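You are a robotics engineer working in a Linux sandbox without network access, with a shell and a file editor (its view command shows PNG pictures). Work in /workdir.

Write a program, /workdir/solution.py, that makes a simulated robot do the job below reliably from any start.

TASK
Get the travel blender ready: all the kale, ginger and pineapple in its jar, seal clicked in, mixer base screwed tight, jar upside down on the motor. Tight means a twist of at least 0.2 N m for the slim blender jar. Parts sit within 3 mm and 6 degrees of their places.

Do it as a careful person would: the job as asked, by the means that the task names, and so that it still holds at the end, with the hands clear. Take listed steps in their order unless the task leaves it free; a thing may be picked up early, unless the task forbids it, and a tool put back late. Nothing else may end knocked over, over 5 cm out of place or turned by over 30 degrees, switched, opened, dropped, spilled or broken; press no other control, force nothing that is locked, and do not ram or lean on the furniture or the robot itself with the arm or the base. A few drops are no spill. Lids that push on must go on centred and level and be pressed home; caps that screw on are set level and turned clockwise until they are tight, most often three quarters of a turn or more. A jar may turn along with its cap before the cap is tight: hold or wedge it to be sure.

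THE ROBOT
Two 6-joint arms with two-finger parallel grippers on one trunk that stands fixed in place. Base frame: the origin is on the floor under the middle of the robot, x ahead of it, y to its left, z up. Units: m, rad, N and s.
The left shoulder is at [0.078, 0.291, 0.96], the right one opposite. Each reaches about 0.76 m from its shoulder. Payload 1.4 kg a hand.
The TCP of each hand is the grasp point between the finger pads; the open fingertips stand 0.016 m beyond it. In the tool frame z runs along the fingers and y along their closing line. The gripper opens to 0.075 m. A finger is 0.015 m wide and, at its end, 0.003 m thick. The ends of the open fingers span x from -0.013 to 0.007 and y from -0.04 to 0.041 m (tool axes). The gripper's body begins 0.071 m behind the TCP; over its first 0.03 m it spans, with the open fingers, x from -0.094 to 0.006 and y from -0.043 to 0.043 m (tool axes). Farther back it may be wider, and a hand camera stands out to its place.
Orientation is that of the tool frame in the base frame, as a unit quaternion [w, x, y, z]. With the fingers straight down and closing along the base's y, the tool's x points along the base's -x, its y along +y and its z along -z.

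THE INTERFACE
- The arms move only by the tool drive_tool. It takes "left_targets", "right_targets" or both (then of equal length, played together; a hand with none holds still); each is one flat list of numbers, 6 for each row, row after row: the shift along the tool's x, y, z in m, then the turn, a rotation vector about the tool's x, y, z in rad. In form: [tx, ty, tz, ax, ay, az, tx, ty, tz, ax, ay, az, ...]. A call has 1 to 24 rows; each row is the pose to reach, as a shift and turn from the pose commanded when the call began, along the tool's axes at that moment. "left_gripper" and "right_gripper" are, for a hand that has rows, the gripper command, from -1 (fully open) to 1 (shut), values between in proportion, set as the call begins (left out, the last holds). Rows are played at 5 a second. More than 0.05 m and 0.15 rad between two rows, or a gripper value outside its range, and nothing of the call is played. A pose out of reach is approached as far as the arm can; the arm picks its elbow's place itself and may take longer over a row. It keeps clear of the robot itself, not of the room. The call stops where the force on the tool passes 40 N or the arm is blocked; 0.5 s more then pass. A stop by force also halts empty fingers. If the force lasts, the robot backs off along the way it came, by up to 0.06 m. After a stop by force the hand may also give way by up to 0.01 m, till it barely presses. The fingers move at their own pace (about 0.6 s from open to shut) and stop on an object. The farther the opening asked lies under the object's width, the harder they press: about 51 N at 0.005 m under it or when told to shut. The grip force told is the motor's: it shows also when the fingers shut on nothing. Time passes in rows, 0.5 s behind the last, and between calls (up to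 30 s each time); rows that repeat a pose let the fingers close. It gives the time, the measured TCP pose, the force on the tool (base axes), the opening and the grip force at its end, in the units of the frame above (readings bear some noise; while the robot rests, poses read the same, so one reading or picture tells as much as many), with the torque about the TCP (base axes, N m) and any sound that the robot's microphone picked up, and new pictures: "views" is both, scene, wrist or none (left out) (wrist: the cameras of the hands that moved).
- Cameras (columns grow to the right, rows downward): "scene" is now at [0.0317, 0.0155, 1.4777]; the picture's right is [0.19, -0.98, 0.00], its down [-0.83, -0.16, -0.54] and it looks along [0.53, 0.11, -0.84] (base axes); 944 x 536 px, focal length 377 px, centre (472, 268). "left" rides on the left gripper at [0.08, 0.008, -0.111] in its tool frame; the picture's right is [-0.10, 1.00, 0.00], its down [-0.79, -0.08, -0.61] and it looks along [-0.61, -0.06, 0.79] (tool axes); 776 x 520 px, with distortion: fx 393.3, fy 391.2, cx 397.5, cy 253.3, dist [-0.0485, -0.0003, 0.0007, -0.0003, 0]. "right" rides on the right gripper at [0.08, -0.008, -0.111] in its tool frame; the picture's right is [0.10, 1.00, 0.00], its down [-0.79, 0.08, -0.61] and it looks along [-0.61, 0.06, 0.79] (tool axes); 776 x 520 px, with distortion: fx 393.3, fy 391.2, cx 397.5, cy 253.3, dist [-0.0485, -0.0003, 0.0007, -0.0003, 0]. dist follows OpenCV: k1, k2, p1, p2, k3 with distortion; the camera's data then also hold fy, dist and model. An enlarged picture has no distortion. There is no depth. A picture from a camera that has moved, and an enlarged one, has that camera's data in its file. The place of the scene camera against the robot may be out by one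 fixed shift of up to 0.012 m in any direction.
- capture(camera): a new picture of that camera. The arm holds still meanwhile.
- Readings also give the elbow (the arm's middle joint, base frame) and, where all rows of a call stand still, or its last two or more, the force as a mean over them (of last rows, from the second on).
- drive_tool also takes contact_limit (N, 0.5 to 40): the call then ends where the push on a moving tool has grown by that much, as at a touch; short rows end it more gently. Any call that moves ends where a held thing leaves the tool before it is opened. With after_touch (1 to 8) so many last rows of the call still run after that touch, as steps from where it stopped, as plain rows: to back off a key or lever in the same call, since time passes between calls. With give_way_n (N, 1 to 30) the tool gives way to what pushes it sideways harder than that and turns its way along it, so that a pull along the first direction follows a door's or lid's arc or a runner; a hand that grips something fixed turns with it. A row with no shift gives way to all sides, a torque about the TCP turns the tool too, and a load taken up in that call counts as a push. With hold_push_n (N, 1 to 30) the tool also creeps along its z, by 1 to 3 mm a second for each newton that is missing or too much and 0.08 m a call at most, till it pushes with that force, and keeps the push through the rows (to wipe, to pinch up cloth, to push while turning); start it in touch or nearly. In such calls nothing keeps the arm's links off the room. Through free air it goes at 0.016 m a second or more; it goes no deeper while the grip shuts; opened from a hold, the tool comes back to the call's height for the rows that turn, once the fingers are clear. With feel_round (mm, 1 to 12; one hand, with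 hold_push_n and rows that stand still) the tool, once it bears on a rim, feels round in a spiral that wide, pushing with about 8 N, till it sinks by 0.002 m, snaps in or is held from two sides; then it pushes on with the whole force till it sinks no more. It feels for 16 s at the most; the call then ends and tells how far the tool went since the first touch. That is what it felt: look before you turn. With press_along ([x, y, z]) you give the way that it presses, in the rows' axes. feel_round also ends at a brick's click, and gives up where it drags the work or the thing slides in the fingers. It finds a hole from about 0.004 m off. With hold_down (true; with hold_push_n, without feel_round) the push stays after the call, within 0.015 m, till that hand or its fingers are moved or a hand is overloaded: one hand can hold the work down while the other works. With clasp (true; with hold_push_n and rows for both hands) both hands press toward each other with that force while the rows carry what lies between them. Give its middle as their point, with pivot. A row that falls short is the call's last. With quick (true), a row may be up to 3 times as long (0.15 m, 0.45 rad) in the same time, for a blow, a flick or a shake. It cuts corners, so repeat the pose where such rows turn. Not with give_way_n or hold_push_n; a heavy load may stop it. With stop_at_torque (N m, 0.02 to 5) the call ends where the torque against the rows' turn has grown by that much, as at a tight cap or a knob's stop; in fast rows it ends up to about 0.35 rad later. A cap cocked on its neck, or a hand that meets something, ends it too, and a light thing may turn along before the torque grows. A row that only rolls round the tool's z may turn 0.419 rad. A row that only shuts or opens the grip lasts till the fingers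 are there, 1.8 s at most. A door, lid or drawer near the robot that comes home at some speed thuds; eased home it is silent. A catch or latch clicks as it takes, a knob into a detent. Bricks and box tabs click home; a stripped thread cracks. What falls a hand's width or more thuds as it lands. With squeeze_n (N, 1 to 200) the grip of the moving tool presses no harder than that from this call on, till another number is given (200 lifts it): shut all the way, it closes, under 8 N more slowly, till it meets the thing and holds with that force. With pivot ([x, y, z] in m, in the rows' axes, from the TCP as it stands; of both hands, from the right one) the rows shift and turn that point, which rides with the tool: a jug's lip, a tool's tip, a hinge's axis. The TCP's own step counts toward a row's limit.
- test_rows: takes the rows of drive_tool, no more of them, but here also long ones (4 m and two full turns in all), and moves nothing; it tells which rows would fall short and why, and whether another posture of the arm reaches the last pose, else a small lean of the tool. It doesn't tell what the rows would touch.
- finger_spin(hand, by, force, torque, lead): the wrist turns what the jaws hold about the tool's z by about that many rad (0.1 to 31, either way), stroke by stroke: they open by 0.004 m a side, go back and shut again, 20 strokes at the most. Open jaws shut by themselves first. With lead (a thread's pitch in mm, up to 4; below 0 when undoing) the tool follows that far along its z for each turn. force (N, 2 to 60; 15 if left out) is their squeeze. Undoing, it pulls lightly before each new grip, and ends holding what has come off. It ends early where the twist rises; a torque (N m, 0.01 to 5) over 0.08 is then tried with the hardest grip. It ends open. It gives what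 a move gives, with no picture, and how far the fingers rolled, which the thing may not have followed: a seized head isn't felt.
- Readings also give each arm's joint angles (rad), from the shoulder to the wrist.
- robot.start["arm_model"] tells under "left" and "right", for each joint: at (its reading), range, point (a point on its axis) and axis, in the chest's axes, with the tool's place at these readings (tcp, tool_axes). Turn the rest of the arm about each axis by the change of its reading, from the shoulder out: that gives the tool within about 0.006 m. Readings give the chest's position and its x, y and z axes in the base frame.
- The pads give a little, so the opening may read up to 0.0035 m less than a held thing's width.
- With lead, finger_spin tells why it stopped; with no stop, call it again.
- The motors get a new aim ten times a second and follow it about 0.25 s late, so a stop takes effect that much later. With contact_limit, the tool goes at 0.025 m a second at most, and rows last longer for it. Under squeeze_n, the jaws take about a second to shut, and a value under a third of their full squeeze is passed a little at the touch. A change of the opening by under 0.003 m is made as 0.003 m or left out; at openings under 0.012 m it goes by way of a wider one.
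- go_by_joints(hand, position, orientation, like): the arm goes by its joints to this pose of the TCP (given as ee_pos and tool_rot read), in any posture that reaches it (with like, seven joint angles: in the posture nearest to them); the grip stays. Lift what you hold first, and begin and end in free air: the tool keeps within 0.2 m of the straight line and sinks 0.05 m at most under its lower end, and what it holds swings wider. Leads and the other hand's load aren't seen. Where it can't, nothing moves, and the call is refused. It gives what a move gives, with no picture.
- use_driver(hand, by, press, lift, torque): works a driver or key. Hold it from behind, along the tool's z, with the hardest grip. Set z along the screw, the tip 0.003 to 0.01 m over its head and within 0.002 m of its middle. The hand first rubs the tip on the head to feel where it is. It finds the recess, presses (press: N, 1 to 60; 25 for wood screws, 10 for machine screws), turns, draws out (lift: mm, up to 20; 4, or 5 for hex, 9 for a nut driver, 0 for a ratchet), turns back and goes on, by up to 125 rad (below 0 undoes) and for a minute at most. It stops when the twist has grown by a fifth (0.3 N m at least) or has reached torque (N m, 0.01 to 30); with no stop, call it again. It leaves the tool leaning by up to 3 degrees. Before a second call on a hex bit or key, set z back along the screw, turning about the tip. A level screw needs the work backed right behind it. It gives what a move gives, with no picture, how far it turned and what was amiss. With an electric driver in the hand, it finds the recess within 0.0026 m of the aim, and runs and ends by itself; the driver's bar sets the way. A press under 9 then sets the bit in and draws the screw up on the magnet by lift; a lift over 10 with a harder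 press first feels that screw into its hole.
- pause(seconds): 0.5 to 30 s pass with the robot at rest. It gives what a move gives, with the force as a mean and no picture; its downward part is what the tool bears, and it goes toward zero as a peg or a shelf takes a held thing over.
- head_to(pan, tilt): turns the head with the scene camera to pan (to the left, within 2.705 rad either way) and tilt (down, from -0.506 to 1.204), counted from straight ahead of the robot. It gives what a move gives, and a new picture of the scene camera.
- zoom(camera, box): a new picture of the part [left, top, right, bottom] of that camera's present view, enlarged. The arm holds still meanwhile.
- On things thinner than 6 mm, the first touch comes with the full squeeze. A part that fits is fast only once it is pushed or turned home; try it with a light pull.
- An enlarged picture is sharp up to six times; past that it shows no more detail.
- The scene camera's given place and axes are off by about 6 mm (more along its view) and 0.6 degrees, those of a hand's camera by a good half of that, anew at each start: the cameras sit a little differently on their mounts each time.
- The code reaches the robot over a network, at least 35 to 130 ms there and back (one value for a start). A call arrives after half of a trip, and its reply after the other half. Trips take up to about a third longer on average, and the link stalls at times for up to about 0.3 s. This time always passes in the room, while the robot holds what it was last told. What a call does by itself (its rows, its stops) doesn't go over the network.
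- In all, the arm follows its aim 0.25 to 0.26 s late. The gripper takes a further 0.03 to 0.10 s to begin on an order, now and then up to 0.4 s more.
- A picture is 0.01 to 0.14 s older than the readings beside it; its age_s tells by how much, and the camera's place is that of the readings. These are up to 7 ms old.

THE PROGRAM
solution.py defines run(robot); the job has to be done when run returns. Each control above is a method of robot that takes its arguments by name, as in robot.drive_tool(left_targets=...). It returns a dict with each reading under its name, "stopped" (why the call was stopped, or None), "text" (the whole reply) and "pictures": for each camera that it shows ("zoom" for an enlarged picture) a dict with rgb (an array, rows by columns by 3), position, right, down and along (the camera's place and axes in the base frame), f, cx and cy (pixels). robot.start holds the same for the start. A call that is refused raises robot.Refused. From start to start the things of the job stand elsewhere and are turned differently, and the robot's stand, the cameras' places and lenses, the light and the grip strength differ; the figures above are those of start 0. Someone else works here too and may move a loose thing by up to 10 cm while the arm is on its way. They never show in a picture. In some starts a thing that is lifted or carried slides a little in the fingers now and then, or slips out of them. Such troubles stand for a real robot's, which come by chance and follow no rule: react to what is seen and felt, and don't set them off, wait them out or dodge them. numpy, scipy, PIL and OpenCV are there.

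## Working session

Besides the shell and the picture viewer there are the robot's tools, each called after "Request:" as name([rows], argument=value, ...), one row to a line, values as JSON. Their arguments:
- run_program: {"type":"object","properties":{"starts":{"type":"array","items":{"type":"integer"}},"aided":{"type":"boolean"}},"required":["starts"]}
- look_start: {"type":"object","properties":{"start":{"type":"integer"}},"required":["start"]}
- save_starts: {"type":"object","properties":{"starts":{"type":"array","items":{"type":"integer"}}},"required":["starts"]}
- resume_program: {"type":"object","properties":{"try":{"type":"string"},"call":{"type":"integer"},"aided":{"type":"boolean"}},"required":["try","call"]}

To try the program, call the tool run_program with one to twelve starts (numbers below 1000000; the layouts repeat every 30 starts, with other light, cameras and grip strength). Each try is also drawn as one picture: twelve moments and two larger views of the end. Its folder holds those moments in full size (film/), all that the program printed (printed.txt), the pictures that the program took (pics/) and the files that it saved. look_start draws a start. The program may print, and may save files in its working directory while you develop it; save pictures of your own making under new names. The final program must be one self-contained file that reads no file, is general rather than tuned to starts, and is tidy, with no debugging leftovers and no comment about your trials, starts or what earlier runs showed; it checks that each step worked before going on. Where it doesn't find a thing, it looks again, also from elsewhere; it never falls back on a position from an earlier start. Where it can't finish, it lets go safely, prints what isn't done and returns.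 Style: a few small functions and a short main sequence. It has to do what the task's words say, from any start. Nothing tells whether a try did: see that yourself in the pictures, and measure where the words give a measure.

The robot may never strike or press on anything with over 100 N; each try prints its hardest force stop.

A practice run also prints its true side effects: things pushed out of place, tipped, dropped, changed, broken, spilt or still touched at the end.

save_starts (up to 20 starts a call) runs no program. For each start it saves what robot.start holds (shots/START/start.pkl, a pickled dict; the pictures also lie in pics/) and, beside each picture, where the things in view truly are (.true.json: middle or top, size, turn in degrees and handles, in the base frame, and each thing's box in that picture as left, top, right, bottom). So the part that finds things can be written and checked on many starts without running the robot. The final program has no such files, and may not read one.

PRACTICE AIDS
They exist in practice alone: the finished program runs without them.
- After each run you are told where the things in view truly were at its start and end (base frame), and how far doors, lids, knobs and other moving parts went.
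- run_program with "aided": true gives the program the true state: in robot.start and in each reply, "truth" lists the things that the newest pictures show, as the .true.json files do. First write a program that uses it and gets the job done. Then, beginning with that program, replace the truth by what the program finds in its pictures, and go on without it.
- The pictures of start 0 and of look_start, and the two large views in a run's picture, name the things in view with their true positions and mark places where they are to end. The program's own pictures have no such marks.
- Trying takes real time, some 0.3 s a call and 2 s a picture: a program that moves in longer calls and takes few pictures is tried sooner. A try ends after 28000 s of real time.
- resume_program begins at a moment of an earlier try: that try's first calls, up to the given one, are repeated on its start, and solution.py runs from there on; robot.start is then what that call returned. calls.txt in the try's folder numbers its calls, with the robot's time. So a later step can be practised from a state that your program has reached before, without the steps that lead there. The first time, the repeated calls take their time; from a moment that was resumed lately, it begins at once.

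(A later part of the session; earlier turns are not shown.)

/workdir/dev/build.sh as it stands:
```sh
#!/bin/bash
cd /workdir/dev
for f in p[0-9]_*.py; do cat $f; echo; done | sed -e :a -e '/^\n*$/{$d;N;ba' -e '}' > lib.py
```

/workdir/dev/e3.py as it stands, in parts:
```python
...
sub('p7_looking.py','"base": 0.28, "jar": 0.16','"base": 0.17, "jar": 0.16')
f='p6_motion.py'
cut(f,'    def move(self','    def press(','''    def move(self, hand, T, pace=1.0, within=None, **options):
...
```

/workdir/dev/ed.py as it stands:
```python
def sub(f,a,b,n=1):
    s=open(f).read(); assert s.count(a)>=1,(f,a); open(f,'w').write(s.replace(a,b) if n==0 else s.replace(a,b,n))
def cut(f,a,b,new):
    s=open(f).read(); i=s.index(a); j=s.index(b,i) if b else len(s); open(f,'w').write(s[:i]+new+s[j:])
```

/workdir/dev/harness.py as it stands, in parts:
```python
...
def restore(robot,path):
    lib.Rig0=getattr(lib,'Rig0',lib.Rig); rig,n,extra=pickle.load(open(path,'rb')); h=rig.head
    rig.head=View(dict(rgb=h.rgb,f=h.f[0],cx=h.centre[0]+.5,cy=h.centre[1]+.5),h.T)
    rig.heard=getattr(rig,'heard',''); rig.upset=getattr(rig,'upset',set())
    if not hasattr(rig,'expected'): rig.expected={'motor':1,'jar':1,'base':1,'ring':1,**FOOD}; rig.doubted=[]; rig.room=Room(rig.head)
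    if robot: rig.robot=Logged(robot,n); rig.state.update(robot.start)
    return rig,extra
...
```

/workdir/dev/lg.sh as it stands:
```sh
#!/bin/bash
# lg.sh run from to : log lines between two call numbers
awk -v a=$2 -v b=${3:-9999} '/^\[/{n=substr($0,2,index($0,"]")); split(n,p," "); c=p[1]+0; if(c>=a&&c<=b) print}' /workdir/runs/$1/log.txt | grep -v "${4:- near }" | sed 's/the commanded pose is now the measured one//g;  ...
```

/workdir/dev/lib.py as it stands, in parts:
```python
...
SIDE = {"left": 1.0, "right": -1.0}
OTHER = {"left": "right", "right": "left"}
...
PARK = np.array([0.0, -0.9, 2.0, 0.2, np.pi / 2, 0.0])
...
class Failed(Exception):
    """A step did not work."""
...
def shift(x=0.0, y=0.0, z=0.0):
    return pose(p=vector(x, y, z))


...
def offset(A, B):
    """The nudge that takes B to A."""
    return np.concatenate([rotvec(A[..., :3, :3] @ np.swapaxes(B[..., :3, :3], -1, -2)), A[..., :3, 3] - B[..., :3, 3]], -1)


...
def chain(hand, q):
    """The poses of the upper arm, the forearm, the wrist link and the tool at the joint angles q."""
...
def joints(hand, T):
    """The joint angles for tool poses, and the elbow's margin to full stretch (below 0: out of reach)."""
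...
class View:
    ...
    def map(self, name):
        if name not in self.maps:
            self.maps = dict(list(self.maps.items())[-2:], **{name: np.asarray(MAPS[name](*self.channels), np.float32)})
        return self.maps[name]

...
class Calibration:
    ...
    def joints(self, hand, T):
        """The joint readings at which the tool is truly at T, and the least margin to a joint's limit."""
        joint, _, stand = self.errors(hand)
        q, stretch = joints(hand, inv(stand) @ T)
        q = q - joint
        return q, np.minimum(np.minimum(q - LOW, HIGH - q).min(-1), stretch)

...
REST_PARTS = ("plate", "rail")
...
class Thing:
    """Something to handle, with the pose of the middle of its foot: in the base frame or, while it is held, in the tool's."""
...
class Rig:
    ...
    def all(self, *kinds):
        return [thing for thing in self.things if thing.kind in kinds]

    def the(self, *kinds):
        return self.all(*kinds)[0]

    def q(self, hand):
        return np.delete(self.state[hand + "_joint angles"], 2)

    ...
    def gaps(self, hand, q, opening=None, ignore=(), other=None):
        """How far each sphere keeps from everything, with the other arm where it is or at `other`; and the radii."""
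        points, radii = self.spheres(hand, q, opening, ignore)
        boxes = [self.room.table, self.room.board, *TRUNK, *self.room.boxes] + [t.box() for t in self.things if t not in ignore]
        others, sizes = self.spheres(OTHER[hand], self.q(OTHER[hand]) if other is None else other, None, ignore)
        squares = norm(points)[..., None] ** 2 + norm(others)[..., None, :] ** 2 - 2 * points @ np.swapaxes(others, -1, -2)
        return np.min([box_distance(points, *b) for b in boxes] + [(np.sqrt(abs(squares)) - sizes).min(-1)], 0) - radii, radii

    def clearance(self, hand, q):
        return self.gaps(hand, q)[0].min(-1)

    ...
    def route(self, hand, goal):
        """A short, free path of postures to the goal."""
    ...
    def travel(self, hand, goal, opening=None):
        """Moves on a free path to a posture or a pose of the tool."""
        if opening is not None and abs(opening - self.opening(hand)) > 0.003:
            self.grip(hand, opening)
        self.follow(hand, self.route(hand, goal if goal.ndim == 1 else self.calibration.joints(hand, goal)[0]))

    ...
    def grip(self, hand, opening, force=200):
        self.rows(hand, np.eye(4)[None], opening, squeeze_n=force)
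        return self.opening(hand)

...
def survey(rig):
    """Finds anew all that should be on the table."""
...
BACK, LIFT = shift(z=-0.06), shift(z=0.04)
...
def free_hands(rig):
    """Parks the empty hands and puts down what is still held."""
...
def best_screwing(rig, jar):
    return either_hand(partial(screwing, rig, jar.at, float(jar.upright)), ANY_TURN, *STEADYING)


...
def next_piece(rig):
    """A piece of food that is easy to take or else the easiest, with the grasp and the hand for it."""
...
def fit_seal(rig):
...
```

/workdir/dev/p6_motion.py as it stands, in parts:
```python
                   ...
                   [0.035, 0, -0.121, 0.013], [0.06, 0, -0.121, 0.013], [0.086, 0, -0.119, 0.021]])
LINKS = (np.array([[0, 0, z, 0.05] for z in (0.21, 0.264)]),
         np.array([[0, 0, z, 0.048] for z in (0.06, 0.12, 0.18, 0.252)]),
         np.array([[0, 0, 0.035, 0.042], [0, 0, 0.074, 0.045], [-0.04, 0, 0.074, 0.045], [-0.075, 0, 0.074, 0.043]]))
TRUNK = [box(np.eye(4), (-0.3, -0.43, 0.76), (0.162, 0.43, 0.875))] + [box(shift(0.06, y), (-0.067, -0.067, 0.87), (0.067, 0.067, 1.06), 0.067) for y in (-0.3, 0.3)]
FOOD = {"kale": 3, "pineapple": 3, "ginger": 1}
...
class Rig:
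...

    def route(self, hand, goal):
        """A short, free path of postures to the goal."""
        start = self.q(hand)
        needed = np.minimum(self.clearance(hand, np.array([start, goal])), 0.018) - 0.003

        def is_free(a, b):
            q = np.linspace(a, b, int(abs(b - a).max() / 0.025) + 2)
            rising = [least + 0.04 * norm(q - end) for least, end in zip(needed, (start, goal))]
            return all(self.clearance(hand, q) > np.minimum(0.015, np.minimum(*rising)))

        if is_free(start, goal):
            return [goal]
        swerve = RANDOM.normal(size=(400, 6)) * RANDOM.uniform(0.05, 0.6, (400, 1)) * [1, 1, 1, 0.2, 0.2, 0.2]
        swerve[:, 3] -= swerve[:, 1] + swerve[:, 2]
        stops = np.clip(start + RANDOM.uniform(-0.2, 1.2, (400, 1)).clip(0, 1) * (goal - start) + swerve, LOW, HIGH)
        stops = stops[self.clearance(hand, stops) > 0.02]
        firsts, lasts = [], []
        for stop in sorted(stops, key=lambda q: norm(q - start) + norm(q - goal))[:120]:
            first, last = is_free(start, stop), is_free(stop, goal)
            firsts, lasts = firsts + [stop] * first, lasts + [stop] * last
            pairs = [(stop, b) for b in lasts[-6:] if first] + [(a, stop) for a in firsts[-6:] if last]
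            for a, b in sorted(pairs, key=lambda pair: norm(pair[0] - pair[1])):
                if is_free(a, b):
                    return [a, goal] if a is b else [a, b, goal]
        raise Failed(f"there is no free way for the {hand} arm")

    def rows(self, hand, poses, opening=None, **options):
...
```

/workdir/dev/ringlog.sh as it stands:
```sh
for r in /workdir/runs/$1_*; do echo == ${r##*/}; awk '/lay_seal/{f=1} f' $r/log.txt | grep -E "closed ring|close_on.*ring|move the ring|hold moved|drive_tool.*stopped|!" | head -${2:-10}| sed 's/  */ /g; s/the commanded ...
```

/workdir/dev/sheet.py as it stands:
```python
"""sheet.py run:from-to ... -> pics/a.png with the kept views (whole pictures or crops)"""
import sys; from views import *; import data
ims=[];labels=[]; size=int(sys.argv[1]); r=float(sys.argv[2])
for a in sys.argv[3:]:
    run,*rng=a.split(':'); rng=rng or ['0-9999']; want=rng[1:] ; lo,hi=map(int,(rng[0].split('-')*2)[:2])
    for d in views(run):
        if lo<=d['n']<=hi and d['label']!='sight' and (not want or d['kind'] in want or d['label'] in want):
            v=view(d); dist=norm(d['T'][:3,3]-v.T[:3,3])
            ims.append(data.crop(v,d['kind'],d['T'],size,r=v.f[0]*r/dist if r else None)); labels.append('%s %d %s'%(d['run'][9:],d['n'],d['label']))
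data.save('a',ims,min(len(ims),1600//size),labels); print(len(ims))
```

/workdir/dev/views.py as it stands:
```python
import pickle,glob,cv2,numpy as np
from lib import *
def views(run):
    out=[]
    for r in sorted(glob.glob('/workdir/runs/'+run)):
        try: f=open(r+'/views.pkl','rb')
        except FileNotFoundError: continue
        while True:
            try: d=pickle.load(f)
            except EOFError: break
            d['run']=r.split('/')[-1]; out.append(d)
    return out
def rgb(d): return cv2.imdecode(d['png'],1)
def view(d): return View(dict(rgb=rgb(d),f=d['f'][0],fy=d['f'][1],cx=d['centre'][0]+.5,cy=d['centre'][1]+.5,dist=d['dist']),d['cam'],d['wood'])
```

View /workdir/pics/a.png

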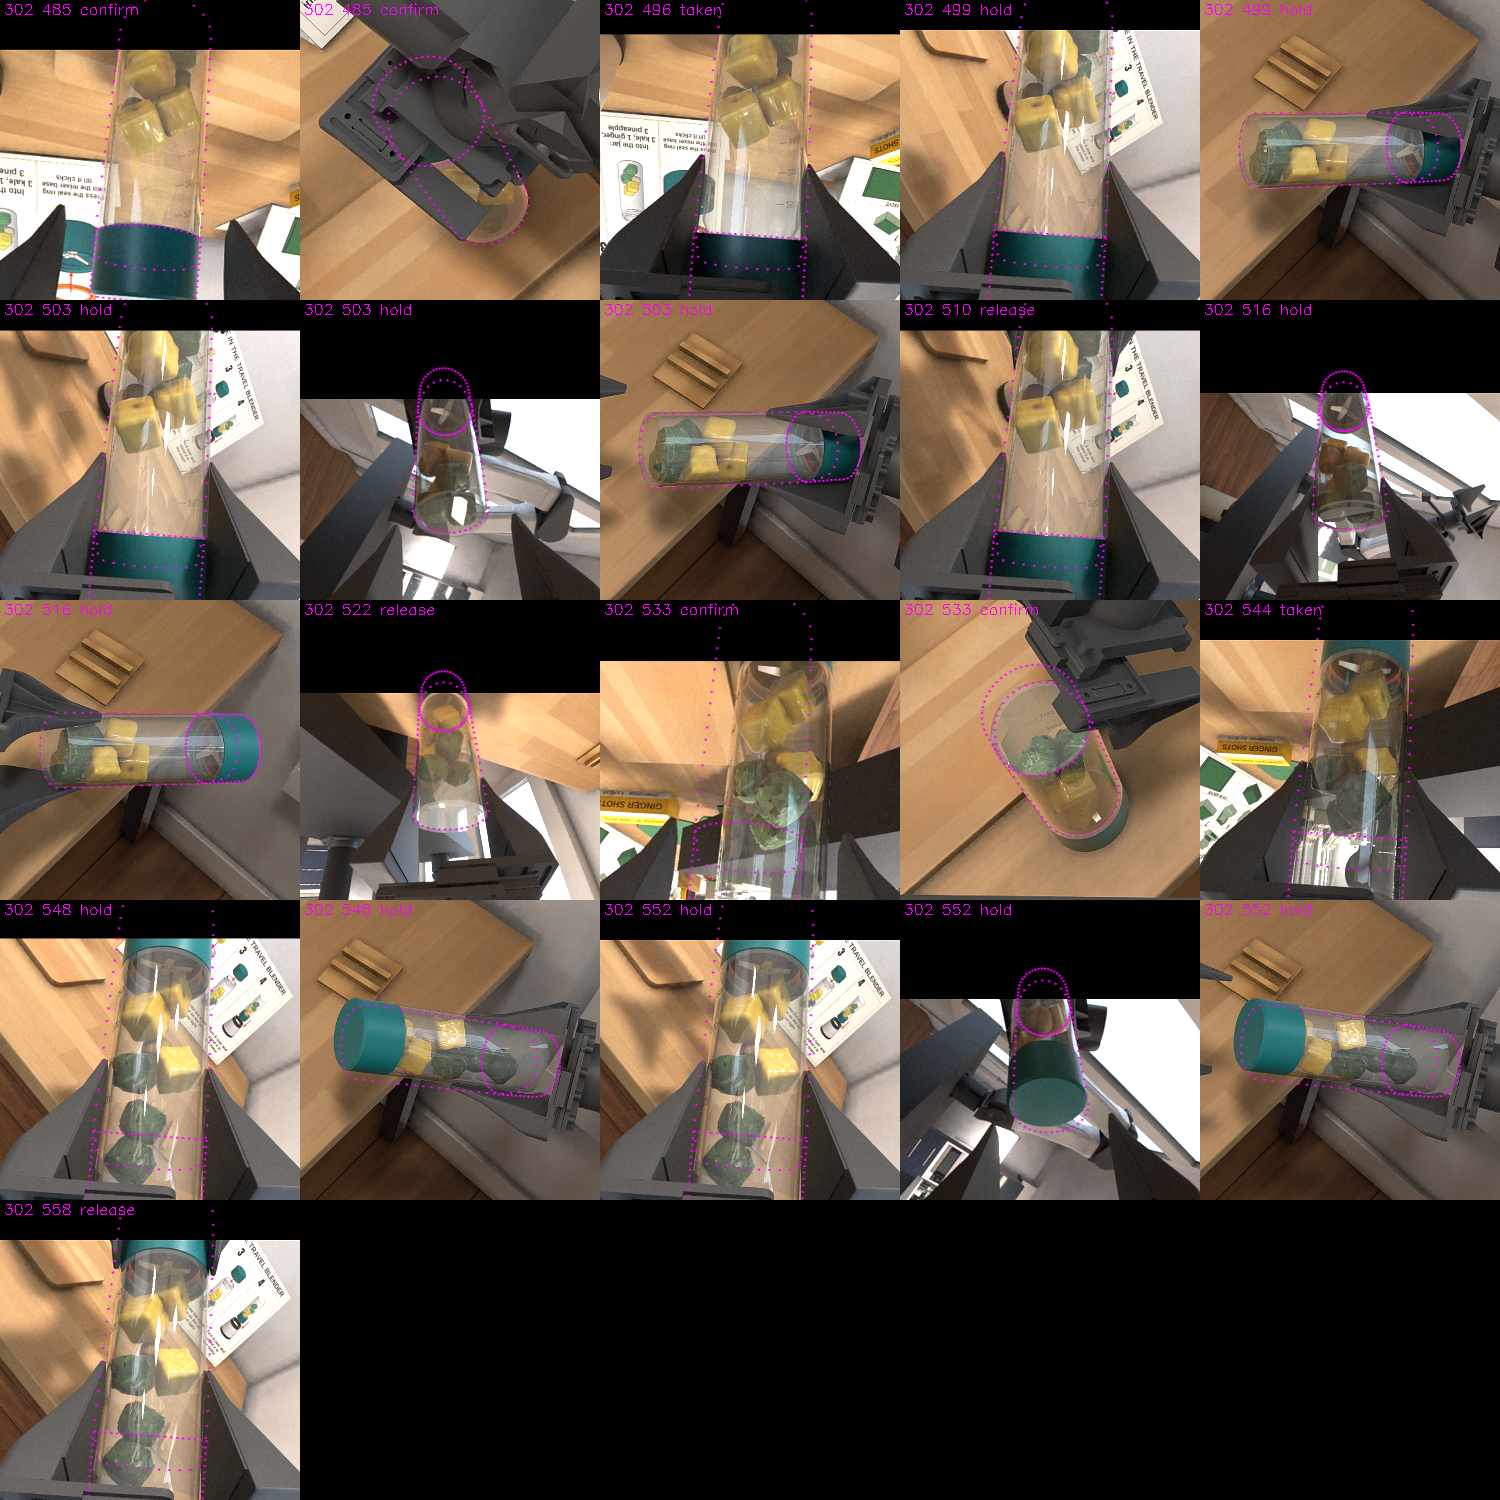

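```bash
cd /workdir/dev; ./lg.sh 058_start305 183 191; cat > /tmp/t.py <<'EOF'
from harness import *
import re
rig,_=restore(None,'/workdir/runs/058_start305/cal.pkl')
line=[l for l in open('/workdir/runs/058_start305/log.txt') if ' things ' in l][-1]
rails=rig.all(*REST_PARTS)
rig.things=rails+[Thing(k,shift(*map(float,p.split()))) for k,p in re.findall(r'(\w+)@\[(.*?)\]',line) if k not in REST_PARTS]
print([ (t.kind,t.at) for t in rig.things]); print(rig.q('left'),rig.q('right'))
for i in range(3):
    s,G,hand,piece=next_piece(rig); q=rig.calibration.joints(hand,G@BACK)[0]; rig.state[hand+'_opening']=0.044
    print(s,hand,q,rig.clearance(hand,np.array([rig.q(hand),q])))
    g,r=rig.gaps(hand,np.linspace(rig.q(hand),q,12)); print(g.min(-1).round(3),g.argmin(-1))
    try: print(len(rig.route(hand,q)))
    except Failed as e: print(e)
EOF
PYTHONPATH=.:$PYTHONPATH python3 /tmp/t.py
```

```text
[184 262s] ! grasp call 184 there is no free way for the right arm
[184 262s] Trying again, since there is no free way for the right arm.
[184 262s] free_hands 
[185 265s] survey 
[190 265s] things motor@[0.55 0.144 0.74 ] jar@[0.42 0.195 0.752] base@[ 0.552 -0.025 0.74 ] ring@[ 0.571 -0.154 0.755] plate@[ 0.571 -0.154 0.74 ] rail@[ 0.582 -0.159 0.
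[190 265s] fill_jar 
[190 265s] put_in T[ 0.471 -0.044 0.762] z[ 0. 0. -1.] right ginger@[ 0.471 -0.044 0.74 ] 
[190 265s] plan reach over the jar 0.91
[190 265s] take right ginger@[ 0.471 -0.044 0.74 ] T[ 0.471 -0.044 0.762] z[ 0. 0. -1.] 
[190 265s] grasp right ginger@[ 0.471 -0.044 0.74 ] T[ 0.471 -0.044 0.762] z[ 0. 0. -1.] 
[190 265s] ! grasp call 190 there is no free way for the right arm
[190 265s] Trying again, since there is no free way for the right arm.
[190 265s] free_hands 
[191 272s] survey 
[('plate', array([ 0.5714, -0.1537,  0.74  ])), ('rail', array([ 0.5823, -0.1586,  0.74  ])), ('rail', array([ 0.5604, -0.1489,  0.74  ])), ('motor', array([0.55 , 0.144, 0.74 ])), ('jar', array([0.42 , 0.195, 0.752])), ('base', array([ 0.552, -0.025,  0.74 ])), ('ring', array([ 0.571, -0.154,  0.755])), ('ginger', array([ 0.471, -0.044,  0.74 ]))]
[-0.045 -0.897  2.007  0.195  1.524  0.019] [-0.003 -0.899  1.998  0.202  1.569  0.003]
0.9999163198261237 right [0.4947 0.8109 1.2905 0.9702 1.5941 1.8527] [0.0151 0.0435]
[0.015 0.014 0.024 0.039 0.05  0.056 0.057 0.054 0.054 0.058 0.067 0.044] [ 0  0  0  0  0  0  0  0  0  0  0 26]
there is no free way for the right arm
0.999330885290028 right [ 0.6727  0.9261  1.0773  1.066   1.5909 -1.324 ] [0.0151 0.0431]
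[0.015 0.014 0.026 0.041 0.052 0.057 0.056 0.053 0.055 0.062 0.074 0.043] [ 0  0  0  0  0  0  0  0  0  0  0 42]
there is no free way for the right arm
0.9984862306158955 right [ 0.61    1.1031  0.7352  1.2237  1.5912 -0.3299] [0.0151 0.0481]
[0.015 0.015 0.029 0.045 0.055 0.057 0.054 0.054 0.061 0.073 0.088 0.048] [ 0  0  0  0  0  0  0  0  0  0  0 42]
there is no free way for the right arm
```

```bash
cd /workdir/dev; cat > /tmp/e.py <<'EOF'
from ed import *
sub('p6_motion.py','for z in (0.21, 0.264)]','for z in (0.22, 0.264)]')
sub('p6_motion.py','(0.067, 0.067, 1.06)','(0.067, 0.067, 1.045)')
sub('p6_motion.py','''    def route(self, hand, goal):
        """A short, free path of postures to the goal."""''','''    def route(self, hand, goal, margin=0.015):
        """A short path of postures to the goal that keeps the margin from everything or, failing that, somewhat less."""''')
sub('p6_motion.py','np.array([start, goal])), 0.018) - 0.003','np.array([start, goal])) - 0.003, margin)')
sub('p6_motion.py','np.minimum(0.015, np.minimum(*rising))','np.minimum(margin, np.minimum(*rising))')
sub('p6_motion.py','stops[self.clearance(hand, stops) > 0.02]','stops[self.clearance(hand, stops) > margin + 0.005]')
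sub('p6_motion.py','''        raise Failed(f"there is no free way for the {hand} arm")
''','''        if margin < 0.008:
            raise Failed(f"there is no free way for the {hand} arm")
        return self.route(hand, goal, margin - 0.004)
''')
EOF
PYTHONPATH=. python3 /tmp/e.py && ./build.sh; PYTHONPATH=.:$PYTHONPATH python3 /tmp/t.py | tail -3; bash ringlog.sh 058 24 | grep -v "move the ring\|hold moved\|stopped"
```

```text
0.9999670055011551 right [0.499  0.9628 1.0057 1.1031 1.5939 1.0935] [0.0331 0.0475]
[0.033 0.037 0.05  0.066 0.077 0.082 0.081 0.078 0.079 0.084 0.093 0.047] [ 0  0  0  0  0  0  0  0  0  0  0 27]
1
== 058_start300
256 z[ 0.78 -0.05 -0.62] 
264 closed ring [0.5 0.8 0.5] [1.7 1.2 1.1] 0.0044 tilt 0.22
== 058_start301
238 z[ 0.66 0.5 -0.56] 
245 closed ring [ 1.9 -0.5 0.2] [4.3 0.2 4.1] 0.0063 tilt -0.58
== 058_start302
261 z[ 0.12 -0.04 -0.99] 
269 closed ring [ 0.1 0.7 -0.1] [-1.1 0.7 -1.3] 0.0061 tilt 0.00
271 ! close_on call 271 the fingers did not close on the ring
284 z[-0.08 0.1 -0.99] 
290 closed ring [-0.2 0.7 0.1] [0.2 0.9 0.6] 0.0054 tilt 0.00
292 ! close_on call 292 the fingers did not close on the ring
305 z[ 0.2 0.22 -0.95] 
309 closed ring [-0.3 0.5 -0. ] [0.7 1.1 0.6] 0.0048 tilt 0.00
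512 ! hand_over call 512 there is no free way for the right arm
== 058_start303
271 z[ 0.72 0.19 -0.66] 
276 closed ring [ 0.5 -0.2 0. ] [ 0.5 -0.2 -0.8] 0.0044 tilt -0.00
== 058_start304
260 z[ 0.73 0.29 -0.62] 
267 closed ring [ 0.9 -0.5 -0. ] [ 1.5 -0.6 -0.2] 0.005 tilt 0.00
== 058_start305
== 058_start306
268 z[ 0.26 -0.05 -0.97] 
274 closed ring [0.4 0.1 0.4] [1.2 0.3 0.5] 0.0058 tilt 0.00
276 ! close_on call 276 the fingers did not close on the ring
289 z[ 0.22 -0.25 -0.94] 
293 closed ring [1.1 0.1 0.4] [ 2. 1.5 -0.1] 0.0055 tilt 0.00
295 ! close_on call 295 the fingers did not close on the ring
308 z[ 0.15 0.22 -0.97] 
313 closed ring [-0. -0.5 -0.6] [0. 0.2 0.6] 0.0058 tilt 0.00
315 ! close_on call 315 the fingers did not close on the ring
328 z[ 0.13 0.16 -0.98] 
331 closed ring [ 0.3 0.2 -0.7] [-0.5 0.8 -2.2] 0.006 tilt 0.00
333 ! close_on call 333 the fingers did not close on the ring
346 z[ 0.29 -0.02 -0.96] 
350 closed ring [-0.4 -0.5 -0.2] [ 0.1 -1.4 -0.4] 0.0057 tilt 0.00
352 ! close_on call 352 the fingers did not close on the ring
365 z[ 0.22 -0.06 -0.97] 
368 closed ring [0.8 1.4 0. ] [ 0.7 0.7 -0.5] 0.0054 tilt 0.00
370 ! close_on call 370 the fingers did not close on the ring
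== 058_start307
235 z[ 0.73 0.05 -0.68] 
242 closed ring [ 1. -0.5 0.1] [ 0.3 -0.4 -1.1] 0.0044 tilt 0.00
340 ! grasp call 340 the jar is not where it was seen
371 ! grasp call 371 the jar is not where it was seen
== 058_start308
243 z[ 0.59 -0.55 -0.6 ] 
251 closed ring [ 1.8 -0.6 2.9] [ 2.7 -1.1 3.7] 0.0046 tilt 0.30
259 closed ring [ 0.6 -1.1 0.8] [ 1. -1.4 2.5] 0.0048 tilt 0.30
262 closed ring [ 0.8 -0.3 0.4] [1.8 0.3 2.2] 0.0048 tilt 0.30
310 ! press_seal call 310 the base is not where it was seen
== 058_start314
255 z[ 0.7 -0.18 -0.69] 
259 closed ring [0.5 0.2 0.6] [ 2. -0.3 0.6] 0.0051 tilt -0.00
```

```bash
cd /workdir/runs; grep -h "closed ring" 05[3-8]*/log.txt | awk '{print $(NF-2), $NF}' | sort | uniq -c | awk '{printf "%s@%s x%s; ", $2,$3,$1}'; echo; cd ../dev; ./lg.sh 058_start307 325 376 | grep -v "things\|fit 0"; ./lg.sh 058_start308 285 318 | grep -v "fit 0"; python3 sheet.py 300 0.12 058_start307:335-400:jar 058_start308:300-312:base
```

```text
0.0037@-0.00 x1; 0.0044@-0.00 x3; 0.0044@0.00 x2; 0.0044@0.22 x1; 0.0044@0.31 x1; 0.0045@0.00 x1; 0.0046@-0.00 x1; 0.0046@0.30 x1; 0.0047@-0.19 x1; 0.0047@0.00 x1; 0.0047@0.31 x1; 0.0048@0.00 x1; 0.0048@0.30 x2; 0.005@0.00 x1; 0.0051@-0.00 x2; 0.0052@-0.58 x1; 0.0053@0.00 x1; 0.0054@-0.58 x1; 0.0054@0.00 x2; 0.0055@0.00 x1; 0.0056@-0.49 x1; 0.0056@-0.58 x1; 0.0057@0.00 x1; 0.0057@0.35 x1; 0.0058@0.00 x2; 0.006@0.00 x1; 0.0061@0.00 x1; 0.0061@0.29 x1; 0.0063@-0.58 x1; 
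[327 424s] hold base [0.62 0.63 0.65 0.63]
[327 424s] hold moved 0.0 before err [ 3. 1. -2.] after err [ 3. 1. -2.]
[328 426s] close_on left base@[0.322 0.016 1.046] T[0.322 0.008 1.047] z[ 0.03 -1. 0.09] 
[331 429s] closed base [ 0.4 -0.4 -0.1] [-0.7 -0.7 -0.6] 0.0594 tilt -0.00
[332 429s] in hand base err [ 3. 1. -1.] open 0.059 26.2
[336 436s] in hand base err [ 2. 1. -2.] open 0.0594 31.4
[336 436s] grasp right jar@[0.321 0.259 0.752] T[0.319 0.253 0.853] z[ 0.33 0.94 -0.1 ] 
[340 445s] fit jar 0.05 moved [ 0. 0. 0. 1.5 -2.4 0. ] err [47. 10. -4.]
[340 445s] ! grasp call 340 the jar is not where it was seen
[340 445s] Trying again, since the jar is not where it was seen.
[340 445s] free_hands 
[342 452s] put_down left 
[344 452s] hold base [0.41 0.62 0.61 0.61]
[344 452s] hold moved 3.7 before err [ 8. 1. -3.] after err [ 6. 1. -5.]
[344 452s] plan put the base down 0.94
[344 452s] set_down left T[ 0.369 -0.017 0.77 ] z[ 0.04 0.06 -1. ] 
[349 469s] set down [ 1.9 -1.298 -0.456]
[349 469s] leave left 
[350 469s] in hand base err [ 0. -1. 1.] open 0.059 28.8
[352 472s] survey 
[359 478s] screw_base 
[359 478s] plan screw the base on 1.00
[359 478s] fetch left base@[ 0.368 -0.021 0.776] T[0. 0. 0.008] z[0. 0. 1.] 
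[359 478s] take left base@[ 0.368 -0.021 0.776] T[ 0.368 -0.021 0.768] z[-0. -0. -1.] 
[359 478s] grasp left base@[ 0.368 -0.021 0.776] T[ 0.368 -0.021 0.768] z[-0. -0. -1.] 
[362 490s] fit base 0.62 moved [ 0. 0. 0. 0.2 -1.6 0. ] err [ 1. -2. 1.]
[362 490s] close_on left base@[ 0.368 -0.023 0.776] T[ 0.368 -0.023 0.768] z[-0. -0. -1.] 
[365 495s] closed base [ 0. 0.4 -0.7] [-0.3 -0.5 -0.6] 0.0594 tilt -0.00
[367 496s] in hand base err [ 1. -0. 1.] open 0.0594 30.9
[367 496s] grasp right jar@[0.322 0.257 0.752] T[0.319 0.252 0.838] z[ 0.46 0.87 -0.19] 
[371 506s] fit jar 0.06 moved [ 0. 0. 0. -1.3 1.3 0. ] err [32. 17. -3.]
[371 506s] ! grasp call 371 the jar is not where it was seen
[371 506s] Trying again, since the jar is not where it was seen.
[371 506s] free_hands 
[373 514s] put_down left 
[375 514s] hold base [0.29 0.58 0.58 0.58]
[375 514s] hold moved 4.4 before err [ 8. 2. -2.] after err [ 6. 2. -4.]
[375 514s] plan put the base down 0.94
[375 514s] set_down left T[ 0.368 -0.018 0.769] z[-0.04 -0.09 -0.99] 
[297 431s] truth seal ring [0.496, 0.317, 0.761] [0.054, 0.052, 0.004] yaw -4.0 tilt 0 [0.759, 0.763]
[297 431s] truth small mixer base [0.496, 0.317, 0.758] [0.06, 0.06, 0.036] yaw 173.0 tilt 0 [0.74, 0.776]
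[297 431s] sweep_rim left base@[0.494 0.315 0.74 ] 
[308 444s] truth seal ring [0.484, 0.317, 0.761] [0.054, 0.052, 0.004] yaw -3.0 tilt 0 [0.759, 0.763]
[308 444s] truth small mixer base [0.485, 0.317, 0.758] [0.06, 0.06, 0.036] yaw 174.0 tilt 0 [0.74, 0.776]
[310 444s] fit base 0.11 moved [ 0. 0. 0. -3.8 -2.7 0. ] err [ 6. -3. 1.]
[310 444s] ! press_seal call 310 the base is not where it was seen
[310 444s] Trying again, since the base is not where it was seen.
[310 444s] free_hands 
[312 453s] survey 
[317 453s] things plate@[ 0.685 -0.047 0.74 ] rail@[ 0.696 -0.05 0.74 ] rail@[ 0.673 -0.045 0.74 ] motor@[0.512 0.172 0.74 ] jar@[0.4 0.104 0.74 ] base@[0.483 0.315 0.74 
[317 453s] fit_seal 
[317 453s] press_seal 
[317 453s] plan press the seal in 1.00
6
```

View /workdir/pics/a.png

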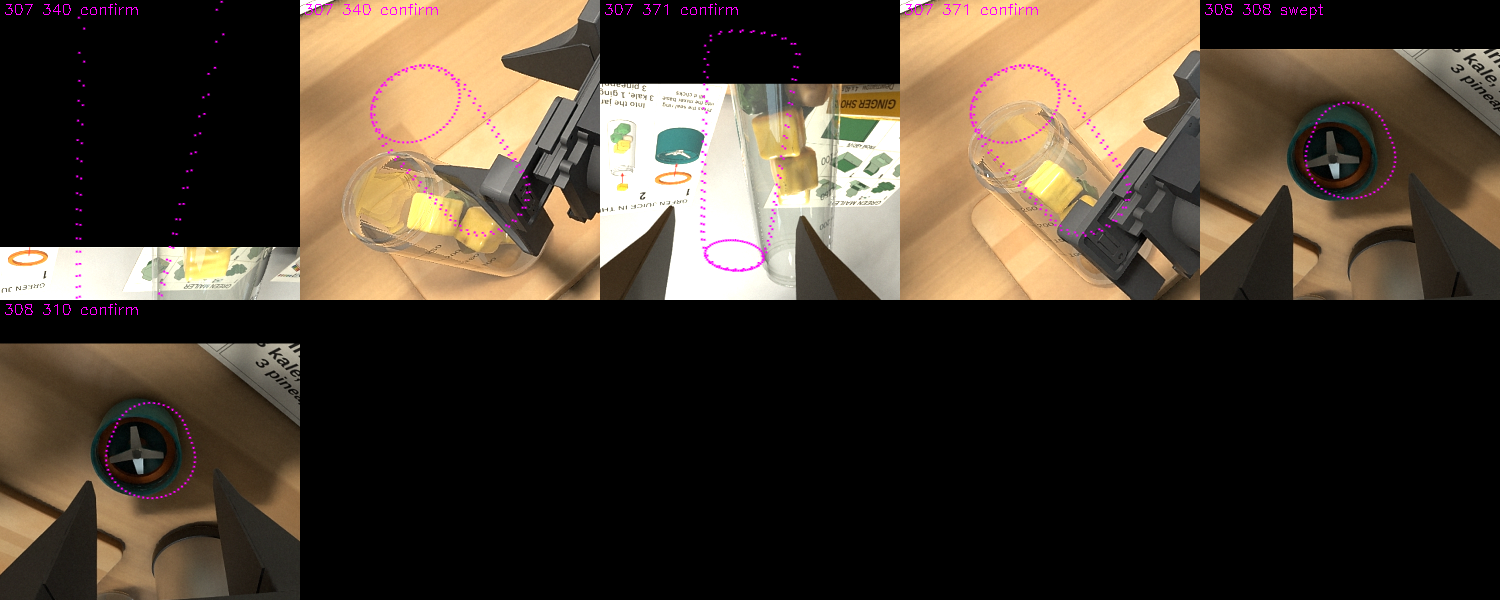

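```bash
cd /workdir/runs/058_start307; grep -E "^(33[5-9]|34[0-2]|36[6-9]|37[0-3]) " calls.txt | tr '\n' ';'; ls pics | grep -E "^(33[5-9]|34[0-2]|36[6-9]|37[0-3]).*png"; cd /workdir/dev; cat > /tmp/t.py <<'EOF'
from views import *
np.set_printoptions(precision=3,suppress=True,linewidth=200)
ims=[]
for d in views('058_start307'):
    if d['n'] in (340,371):
        ims.append(cv2.resize(np.clip(rgb(d)*1.3,0,255).astype(np.uint8),(780,480))); print(d['n'],d['tools']['right'][:3].ravel(),joints('right',d['tools']['right'])[0],[(t['centre'],t['tilt']) for t in d['truth'] if 'jar' in t['name']])
cv2.imwrite('/workdir/pics/a.png',np.vstack([np.hstack(ims[:2]),np.hstack(ims[2:])])[...,::-1])
EOF
PYTHONPATH=.:$PYTHONPATH python3 /tmp/t.py
```

```text
335 436.3 s drive_tool;336 436.4 s capture;337 439.6 s drive_tool;338 444.6 s drive_tool;339 444.6 s capture;340 444.8 s zoom;341 446.8 s pause;342 452.0 s drive_tool;366 496.0 s drive_tool;367 496.0 s capture;368 500.4 s drive_tool;369 505.8 s drive_tool;370 505.9 s capture;371 506.3 s zoom;372 508.5 s pause;373 513.6 s drive_tool;341_scene.png
342_zoom.png
369_right.png
373_left.png
340 [ 0.031 -0.939  0.342  0.307  0.054  0.344  0.938  0.207 -0.998 -0.01   0.061  0.904] [ 1.074  0.747  2.125 -1.363  1.425 -0.001] [([0.278, 0.25, 0.834], 164)]
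340 [ 0.031 -0.939  0.342  0.307  0.054  0.344  0.938  0.207 -0.998 -0.01   0.061  0.904] [ 1.074  0.747  2.125 -1.363  1.425 -0.001] [([0.278, 0.25, 0.834], 164)]
371 [-0.091 -0.883  0.461  0.292 -0.16   0.47   0.868  0.2   -0.983  0.005 -0.184  0.854] [ 1.156  0.721  2.123 -1.088  1.642  0.019] [([0.291, 0.245, 0.833], 170)]
371 [-0.091 -0.883  0.461  0.292 -0.16   0.47   0.868  0.2   -0.983  0.005 -0.184  0.854] [ 1.156  0.721  2.123 -1.088  1.642  0.019] [([0.291, 0.245, 0.833], 170)]
```

View /workdir/pics/a.png

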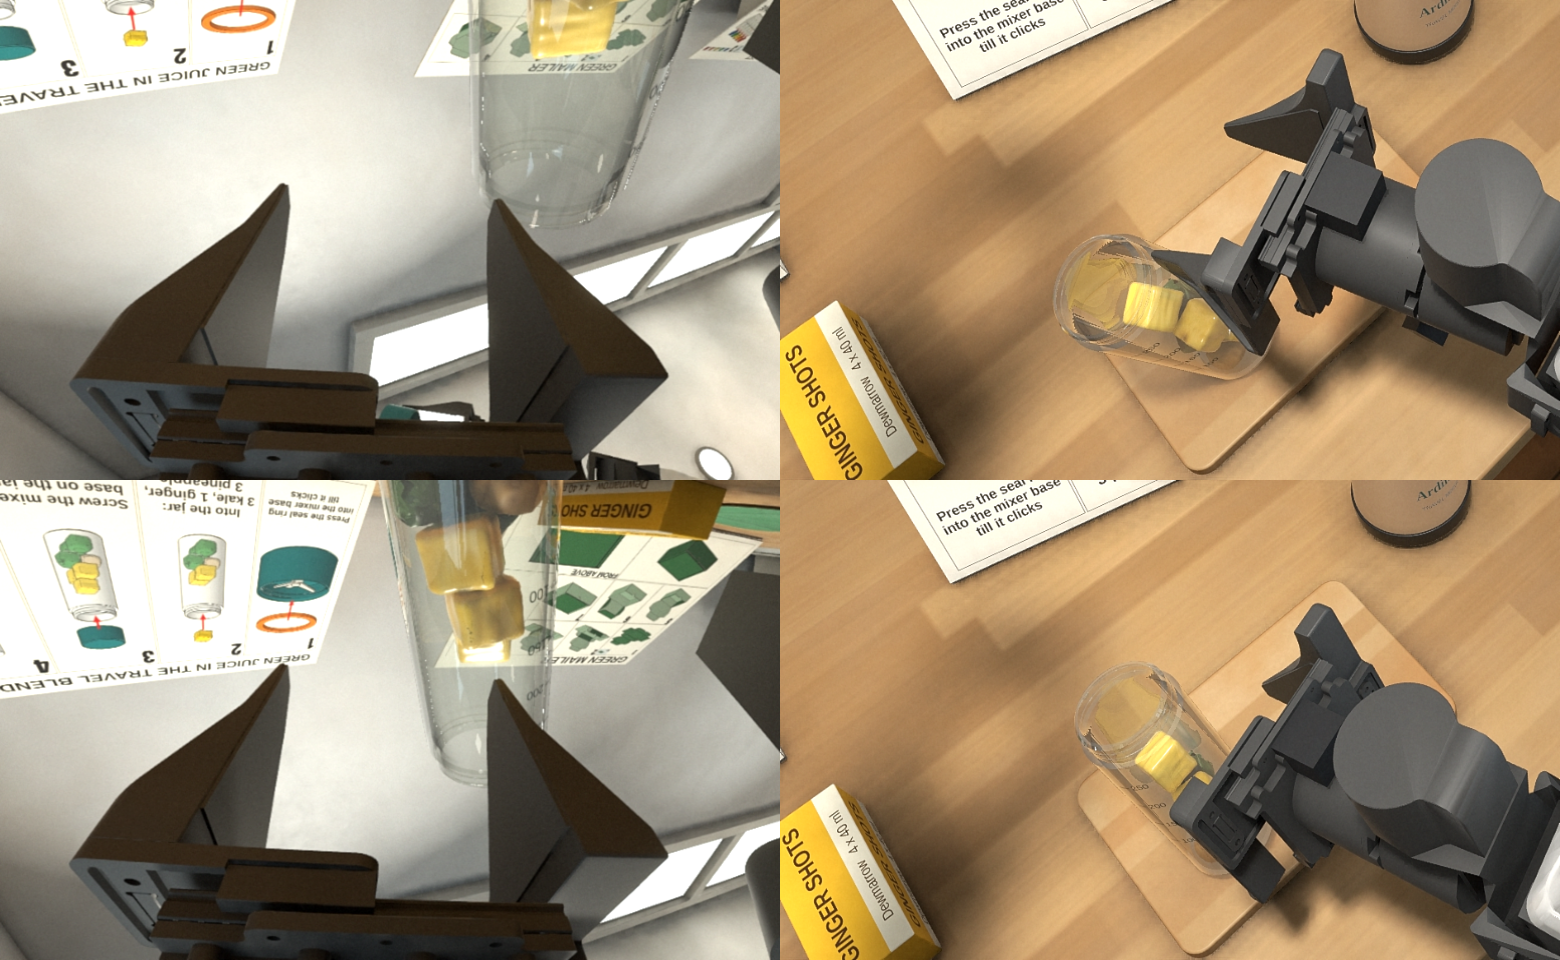

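```bash
cd /workdir/dev; cat > ../solution.py <<'EOF'
import sys; sys.path.insert(0,'/workdir/dev')
from harness import *
def run(robot):
    rig,_=restore(robot,'/workdir/runs/058_start307/fit_seal.pkl')
    f=rig.rows; C={h:chain(h,rig.q(h))[-1] for h in SIDE}; first=[1]
    def rows(hand,poses,*a,**k):
        r=f(hand,poses,*a,**k); C[hand]=C[hand]@poses[-1]
        if r['stopped']: print(r['stopped']); C[hand]=chain(hand,rig.q(hand))[-1]
        if first and len(poses)>5: first.pop(); print(r['text'])
        return r
    rig.rows=rows
    U=np.array([57,57,57,1000,1000,1000])
    def go(hand,goal,label):
        q=goal if goal.ndim==1 else rig.calibration.joints(hand,goal)[0]
        rig.travel(hand,q); M=chain(hand,rig.q(hand))[-1]
        print(label,hand,'miss',(offset(M,chain(hand,q)[-1])*U).round(0),'cmd-meas',(offset(C[hand],M)*U).round(0),'dq',((joints(hand,C[hand])[0]-rig.q(hand))*57).round(1))
    free_hands(rig); survey(rig); jar=rig.the('jar'); rig.things.append(Thing('jar',jar.T)); 
    for i in range(6):
        _,holder,steady,first_=best_screwing(rig,jar)
        for h in SIDE: rig.grip(h,0.075)
        go(holder,shift(z=0.1)@steady@BACK@BACK,'pre '); go(holder,PARK,'park')
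        go(OTHER[holder],shift(z=0.1)@first_,'top '); go(OTHER[holder],PARK,'park')
EOF
grep CHECKP ../runs/058_start307/log.txt
```

```text
[ 50  84s]  CHECKPOINT cal call 50
[222 294s]  CHECKPOINT fill_jar call 222
[302 389s]  CHECKPOINT fit_seal call 302
[486 755s]  CHECKPOINT screw_base call 486
[540 823s]  CHECKPOINT mount call 540
```

Request:
resume_program(try="058_start307", call=302, aided=true)

```text
start 307: the program ran to its end; ended at 515 s after 43 calls; force stops 0; side effects: none; picture: runs/059_start307/film.png
truly, at the start (base frame, m): small mixer base middle [0.314, 0.059, 0.758], turned -159.0 degrees; pineapple cube middle [0.457, 0.296, 0.752], turned 44.0 degrees; pineapple cube middle [0.46, 0.021, 0.752], turned -172.0 degrees; pineapple cube middle [0.517, -0.046, 0.752], turned 23.0 degrees; ginger nub middle [0.28, 0.123, 0.751], turned 67.0 degrees; kale wad middle [0.368, 0.346, 0.752], turned -167.0 degrees; kale wad middle [0.493, 0.241, 0.752], turned 14.0 degrees; kale wad middle [0.321, 0.391, 0.752], turned 176.0 degrees; seal ring middle [0.72, -0.119, 0.757], turned -32.0 degrees; slim blender jar middle [0.637, 0.018, 0.817], turned 164.0 degrees; small chopping board middle [0.339, 0.219, 0.746], turned -45.0 degrees; travel blender motor middle [0.548, 0.138, 0.791], turned -45.0 degrees; ginger shot pack middle [0.244, 0.477, 0.758], turned 43.0 degrees; leaflet middle [0.658, 0.355, 0.873], turned -60.0 degrees
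truly, at the end (base frame, m): small mixer base middle [0.319, 0.054, 0.758], turned -166.0 degrees; pineapple cube middle [0.295, 0.222, 0.79], turned 176.0 degrees; pineapple cube middle [0.289, 0.224, 0.813], turned -5.0 degrees; pineapple cube middle [0.297, 0.247, 0.834], turned 169.0 degrees; ginger nub middle [0.281, 0.231, 0.767], turned -28.0 degrees; kale wad middle [0.293, 0.248, 0.782], turned 27.0 degrees; kale wad middle [0.302, 0.246, 0.809], turned -126.0 degrees; kale wad middle [0.308, 0.229, 0.768], turned 151.0 degrees; seal ring middle [0.319, 0.054, 0.76], turned 28.0 degrees; slim blender jar middle [0.295, 0.236, 0.829], turned 114.0 degrees
truly, parts that move: green mailer back wall turns from 90 (shut) to 0 (open) degrees: -0 at the start, -0 to -0 on the way, -0 at the end; green mailer lid turns from 90 (shut) to 0 (open) degrees: -0 at the start, -0 to -0 on the way, -0 at the end; green mailer right lid wing turns from 90 (shut) to 0 (open) degrees: 0 at the start, 0 to 0 on the way, 0 at the end
] cmd-meas [-0. -0. -0. -1. -1.  0.] dq [-0.9 -0.3  0.2 -0.1 -0.9 -0.1]
top  left miss [-0. -0. -0. -1. -1. -2.] cmd-meas [0. 0. 0. 0. 1. 0.] dq [-0.2  0.4 -0.5  0.5  0.1 -0.1]
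park left miss [0. 1. 0. 2. 2. 0.] cmd-meas [-0. -0. -0.  0. -1.  0.] dq [ 0.4 -0.1  0.4 -0.7  0.2  0. ]
pre  right miss [-0.  0. -0. -1.  0.  1.] cmd-meas [-0. -0.  0.  3. -4. -4.] dq [-0.7  0.3  0.7 -1.  -0.8 -0.3]
park right miss [-0. -0.  1.  3.  1. -2.] cmd-meas [-0. -0. -0. -1. -4. -1.] dq [-1.7 -0.3  0.2  0.  -1.3  0.3]
top  left miss [ 0. -2. -1.  4. -1.  4.] cmd-meas [ 0.  1.  1. -1.  1. -3.] dq [-0.1  0.9 -0.2  0.8 -0.   0.7]
park left miss [-0.  1.  0.  3. -0. -4.] cmd-meas [0. 1. 1. 2. 1. 1.] dq [ 1.1  1.  -1.1  0.8  1.7 -0.6]
pre  right miss [ 0.  0.  0. -1. -0.  1.] cmd-meas [-0. -0. -0.  2. -2. -2.] dq [-0.2 -0.   0.4 -0.3  0.2 -0.3]
park right miss [-0. -0. -0. -3.  2.  0.] cmd-meas [-0. -0. -0.  0. -3.  0.] dq [-2.2  0.   0.1 -0.2 -2.   0.4]
top  left miss [-0. -1. -0. -1.  1. -2.] cmd-meas [ 0.  2.  1. -0.  0.  2.] dq [-0.   1.5 -1.9  2.2  0.   0.9]
park left miss [ 0.  1. -0.  5. -0.  2.] cmd-meas [ 0.  1.  1.  3. -0.  1.] dq [ 2.2  1.2 -1.4  1.2  3.1 -0.8]
pre  right miss [ 0.  0. -0. -1.  1.  2.] cmd-meas [-0. -0.  0.  2. -4. -3.] dq [-0.7  0.1  0.6 -0.5 -0.7 -0.2]
park right miss [ 0.  0.  0.  4. -2.  0.] cmd-meas [-0. -0. -0. -1. -1. -2.] dq [-0.3 -0.6  0.7 -0.3 -0.1 -0.2]
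top  left miss [ 0. -2. -1.  1.  0.  2.] cmd-meas [ 0.  3.  2. -3.  0. -2.] dq [ 0.   1.5 -1.1  2.2 -0.   1.8]
park left miss [ 0.  0.  0.  0. -1. -2.] cmd-meas [0. 2. 2. 9. 0. 1.] dq [ 3.2  2.9 -2.9  2.1  4.7 -1.1]
pre  right miss [ 0.  0.  0. -2.  3.  1.] cmd-meas [-0. -0. -0.  3. -4. -3.] dq [-0.6 -0.1  0.8 -0.5 -0.3 -0.4]
park right miss [ 0. -0. -0.  1. -0.  1.] cmd-meas [-0. -0. -0. -1. -3. -1.] dq [-1.6 -0.3  0.3 -0.1 -1.6  0. ]
top  left miss [ 0. -2. -1.  1.  2.  2.] cmd-meas [ 0.  4.  3. -3. -1. -2.] dq [ 0.1  2.3 -1.6  3.1 -0.1  2.8]
park left miss [ 0.  1.  0.  2. -2. -2.] cmd-meas [ 0.  3.  2. 12.  0. -0.] dq [ 4.3  4.  -4.   3.1  6.6 -1.3]
pre  right miss [-0.  0. -0. -0.  2.  2.] cmd-meas [-0. -0. -0.  1. -6. -5.] dq [-0.6 -0.2  1.4 -1.1 -0.5 -0.3]
park right miss [-0. -0.  0.  0.  0. -2.] cmd-meas [-0.  0. -0. -1. -5. -0.] dq [-3.5 -0.1 -0.   0.2 -3.4  0.8]
top  left miss [-0. -1. -0.  1.  1. -2.] cmd-meas [ 0.  4.  3. -3. -0.  0.] dq [-0.   2.7 -2.5  4.1 -0.1  2.7]
park left miss [ 0.  1.  0.  3. -2.  0.] cmd-meas [ 0.  3.  3. 13.  1.  0.] dq [ 3.9  4.3 -4.2  3.2  6.3 -1.3]
```

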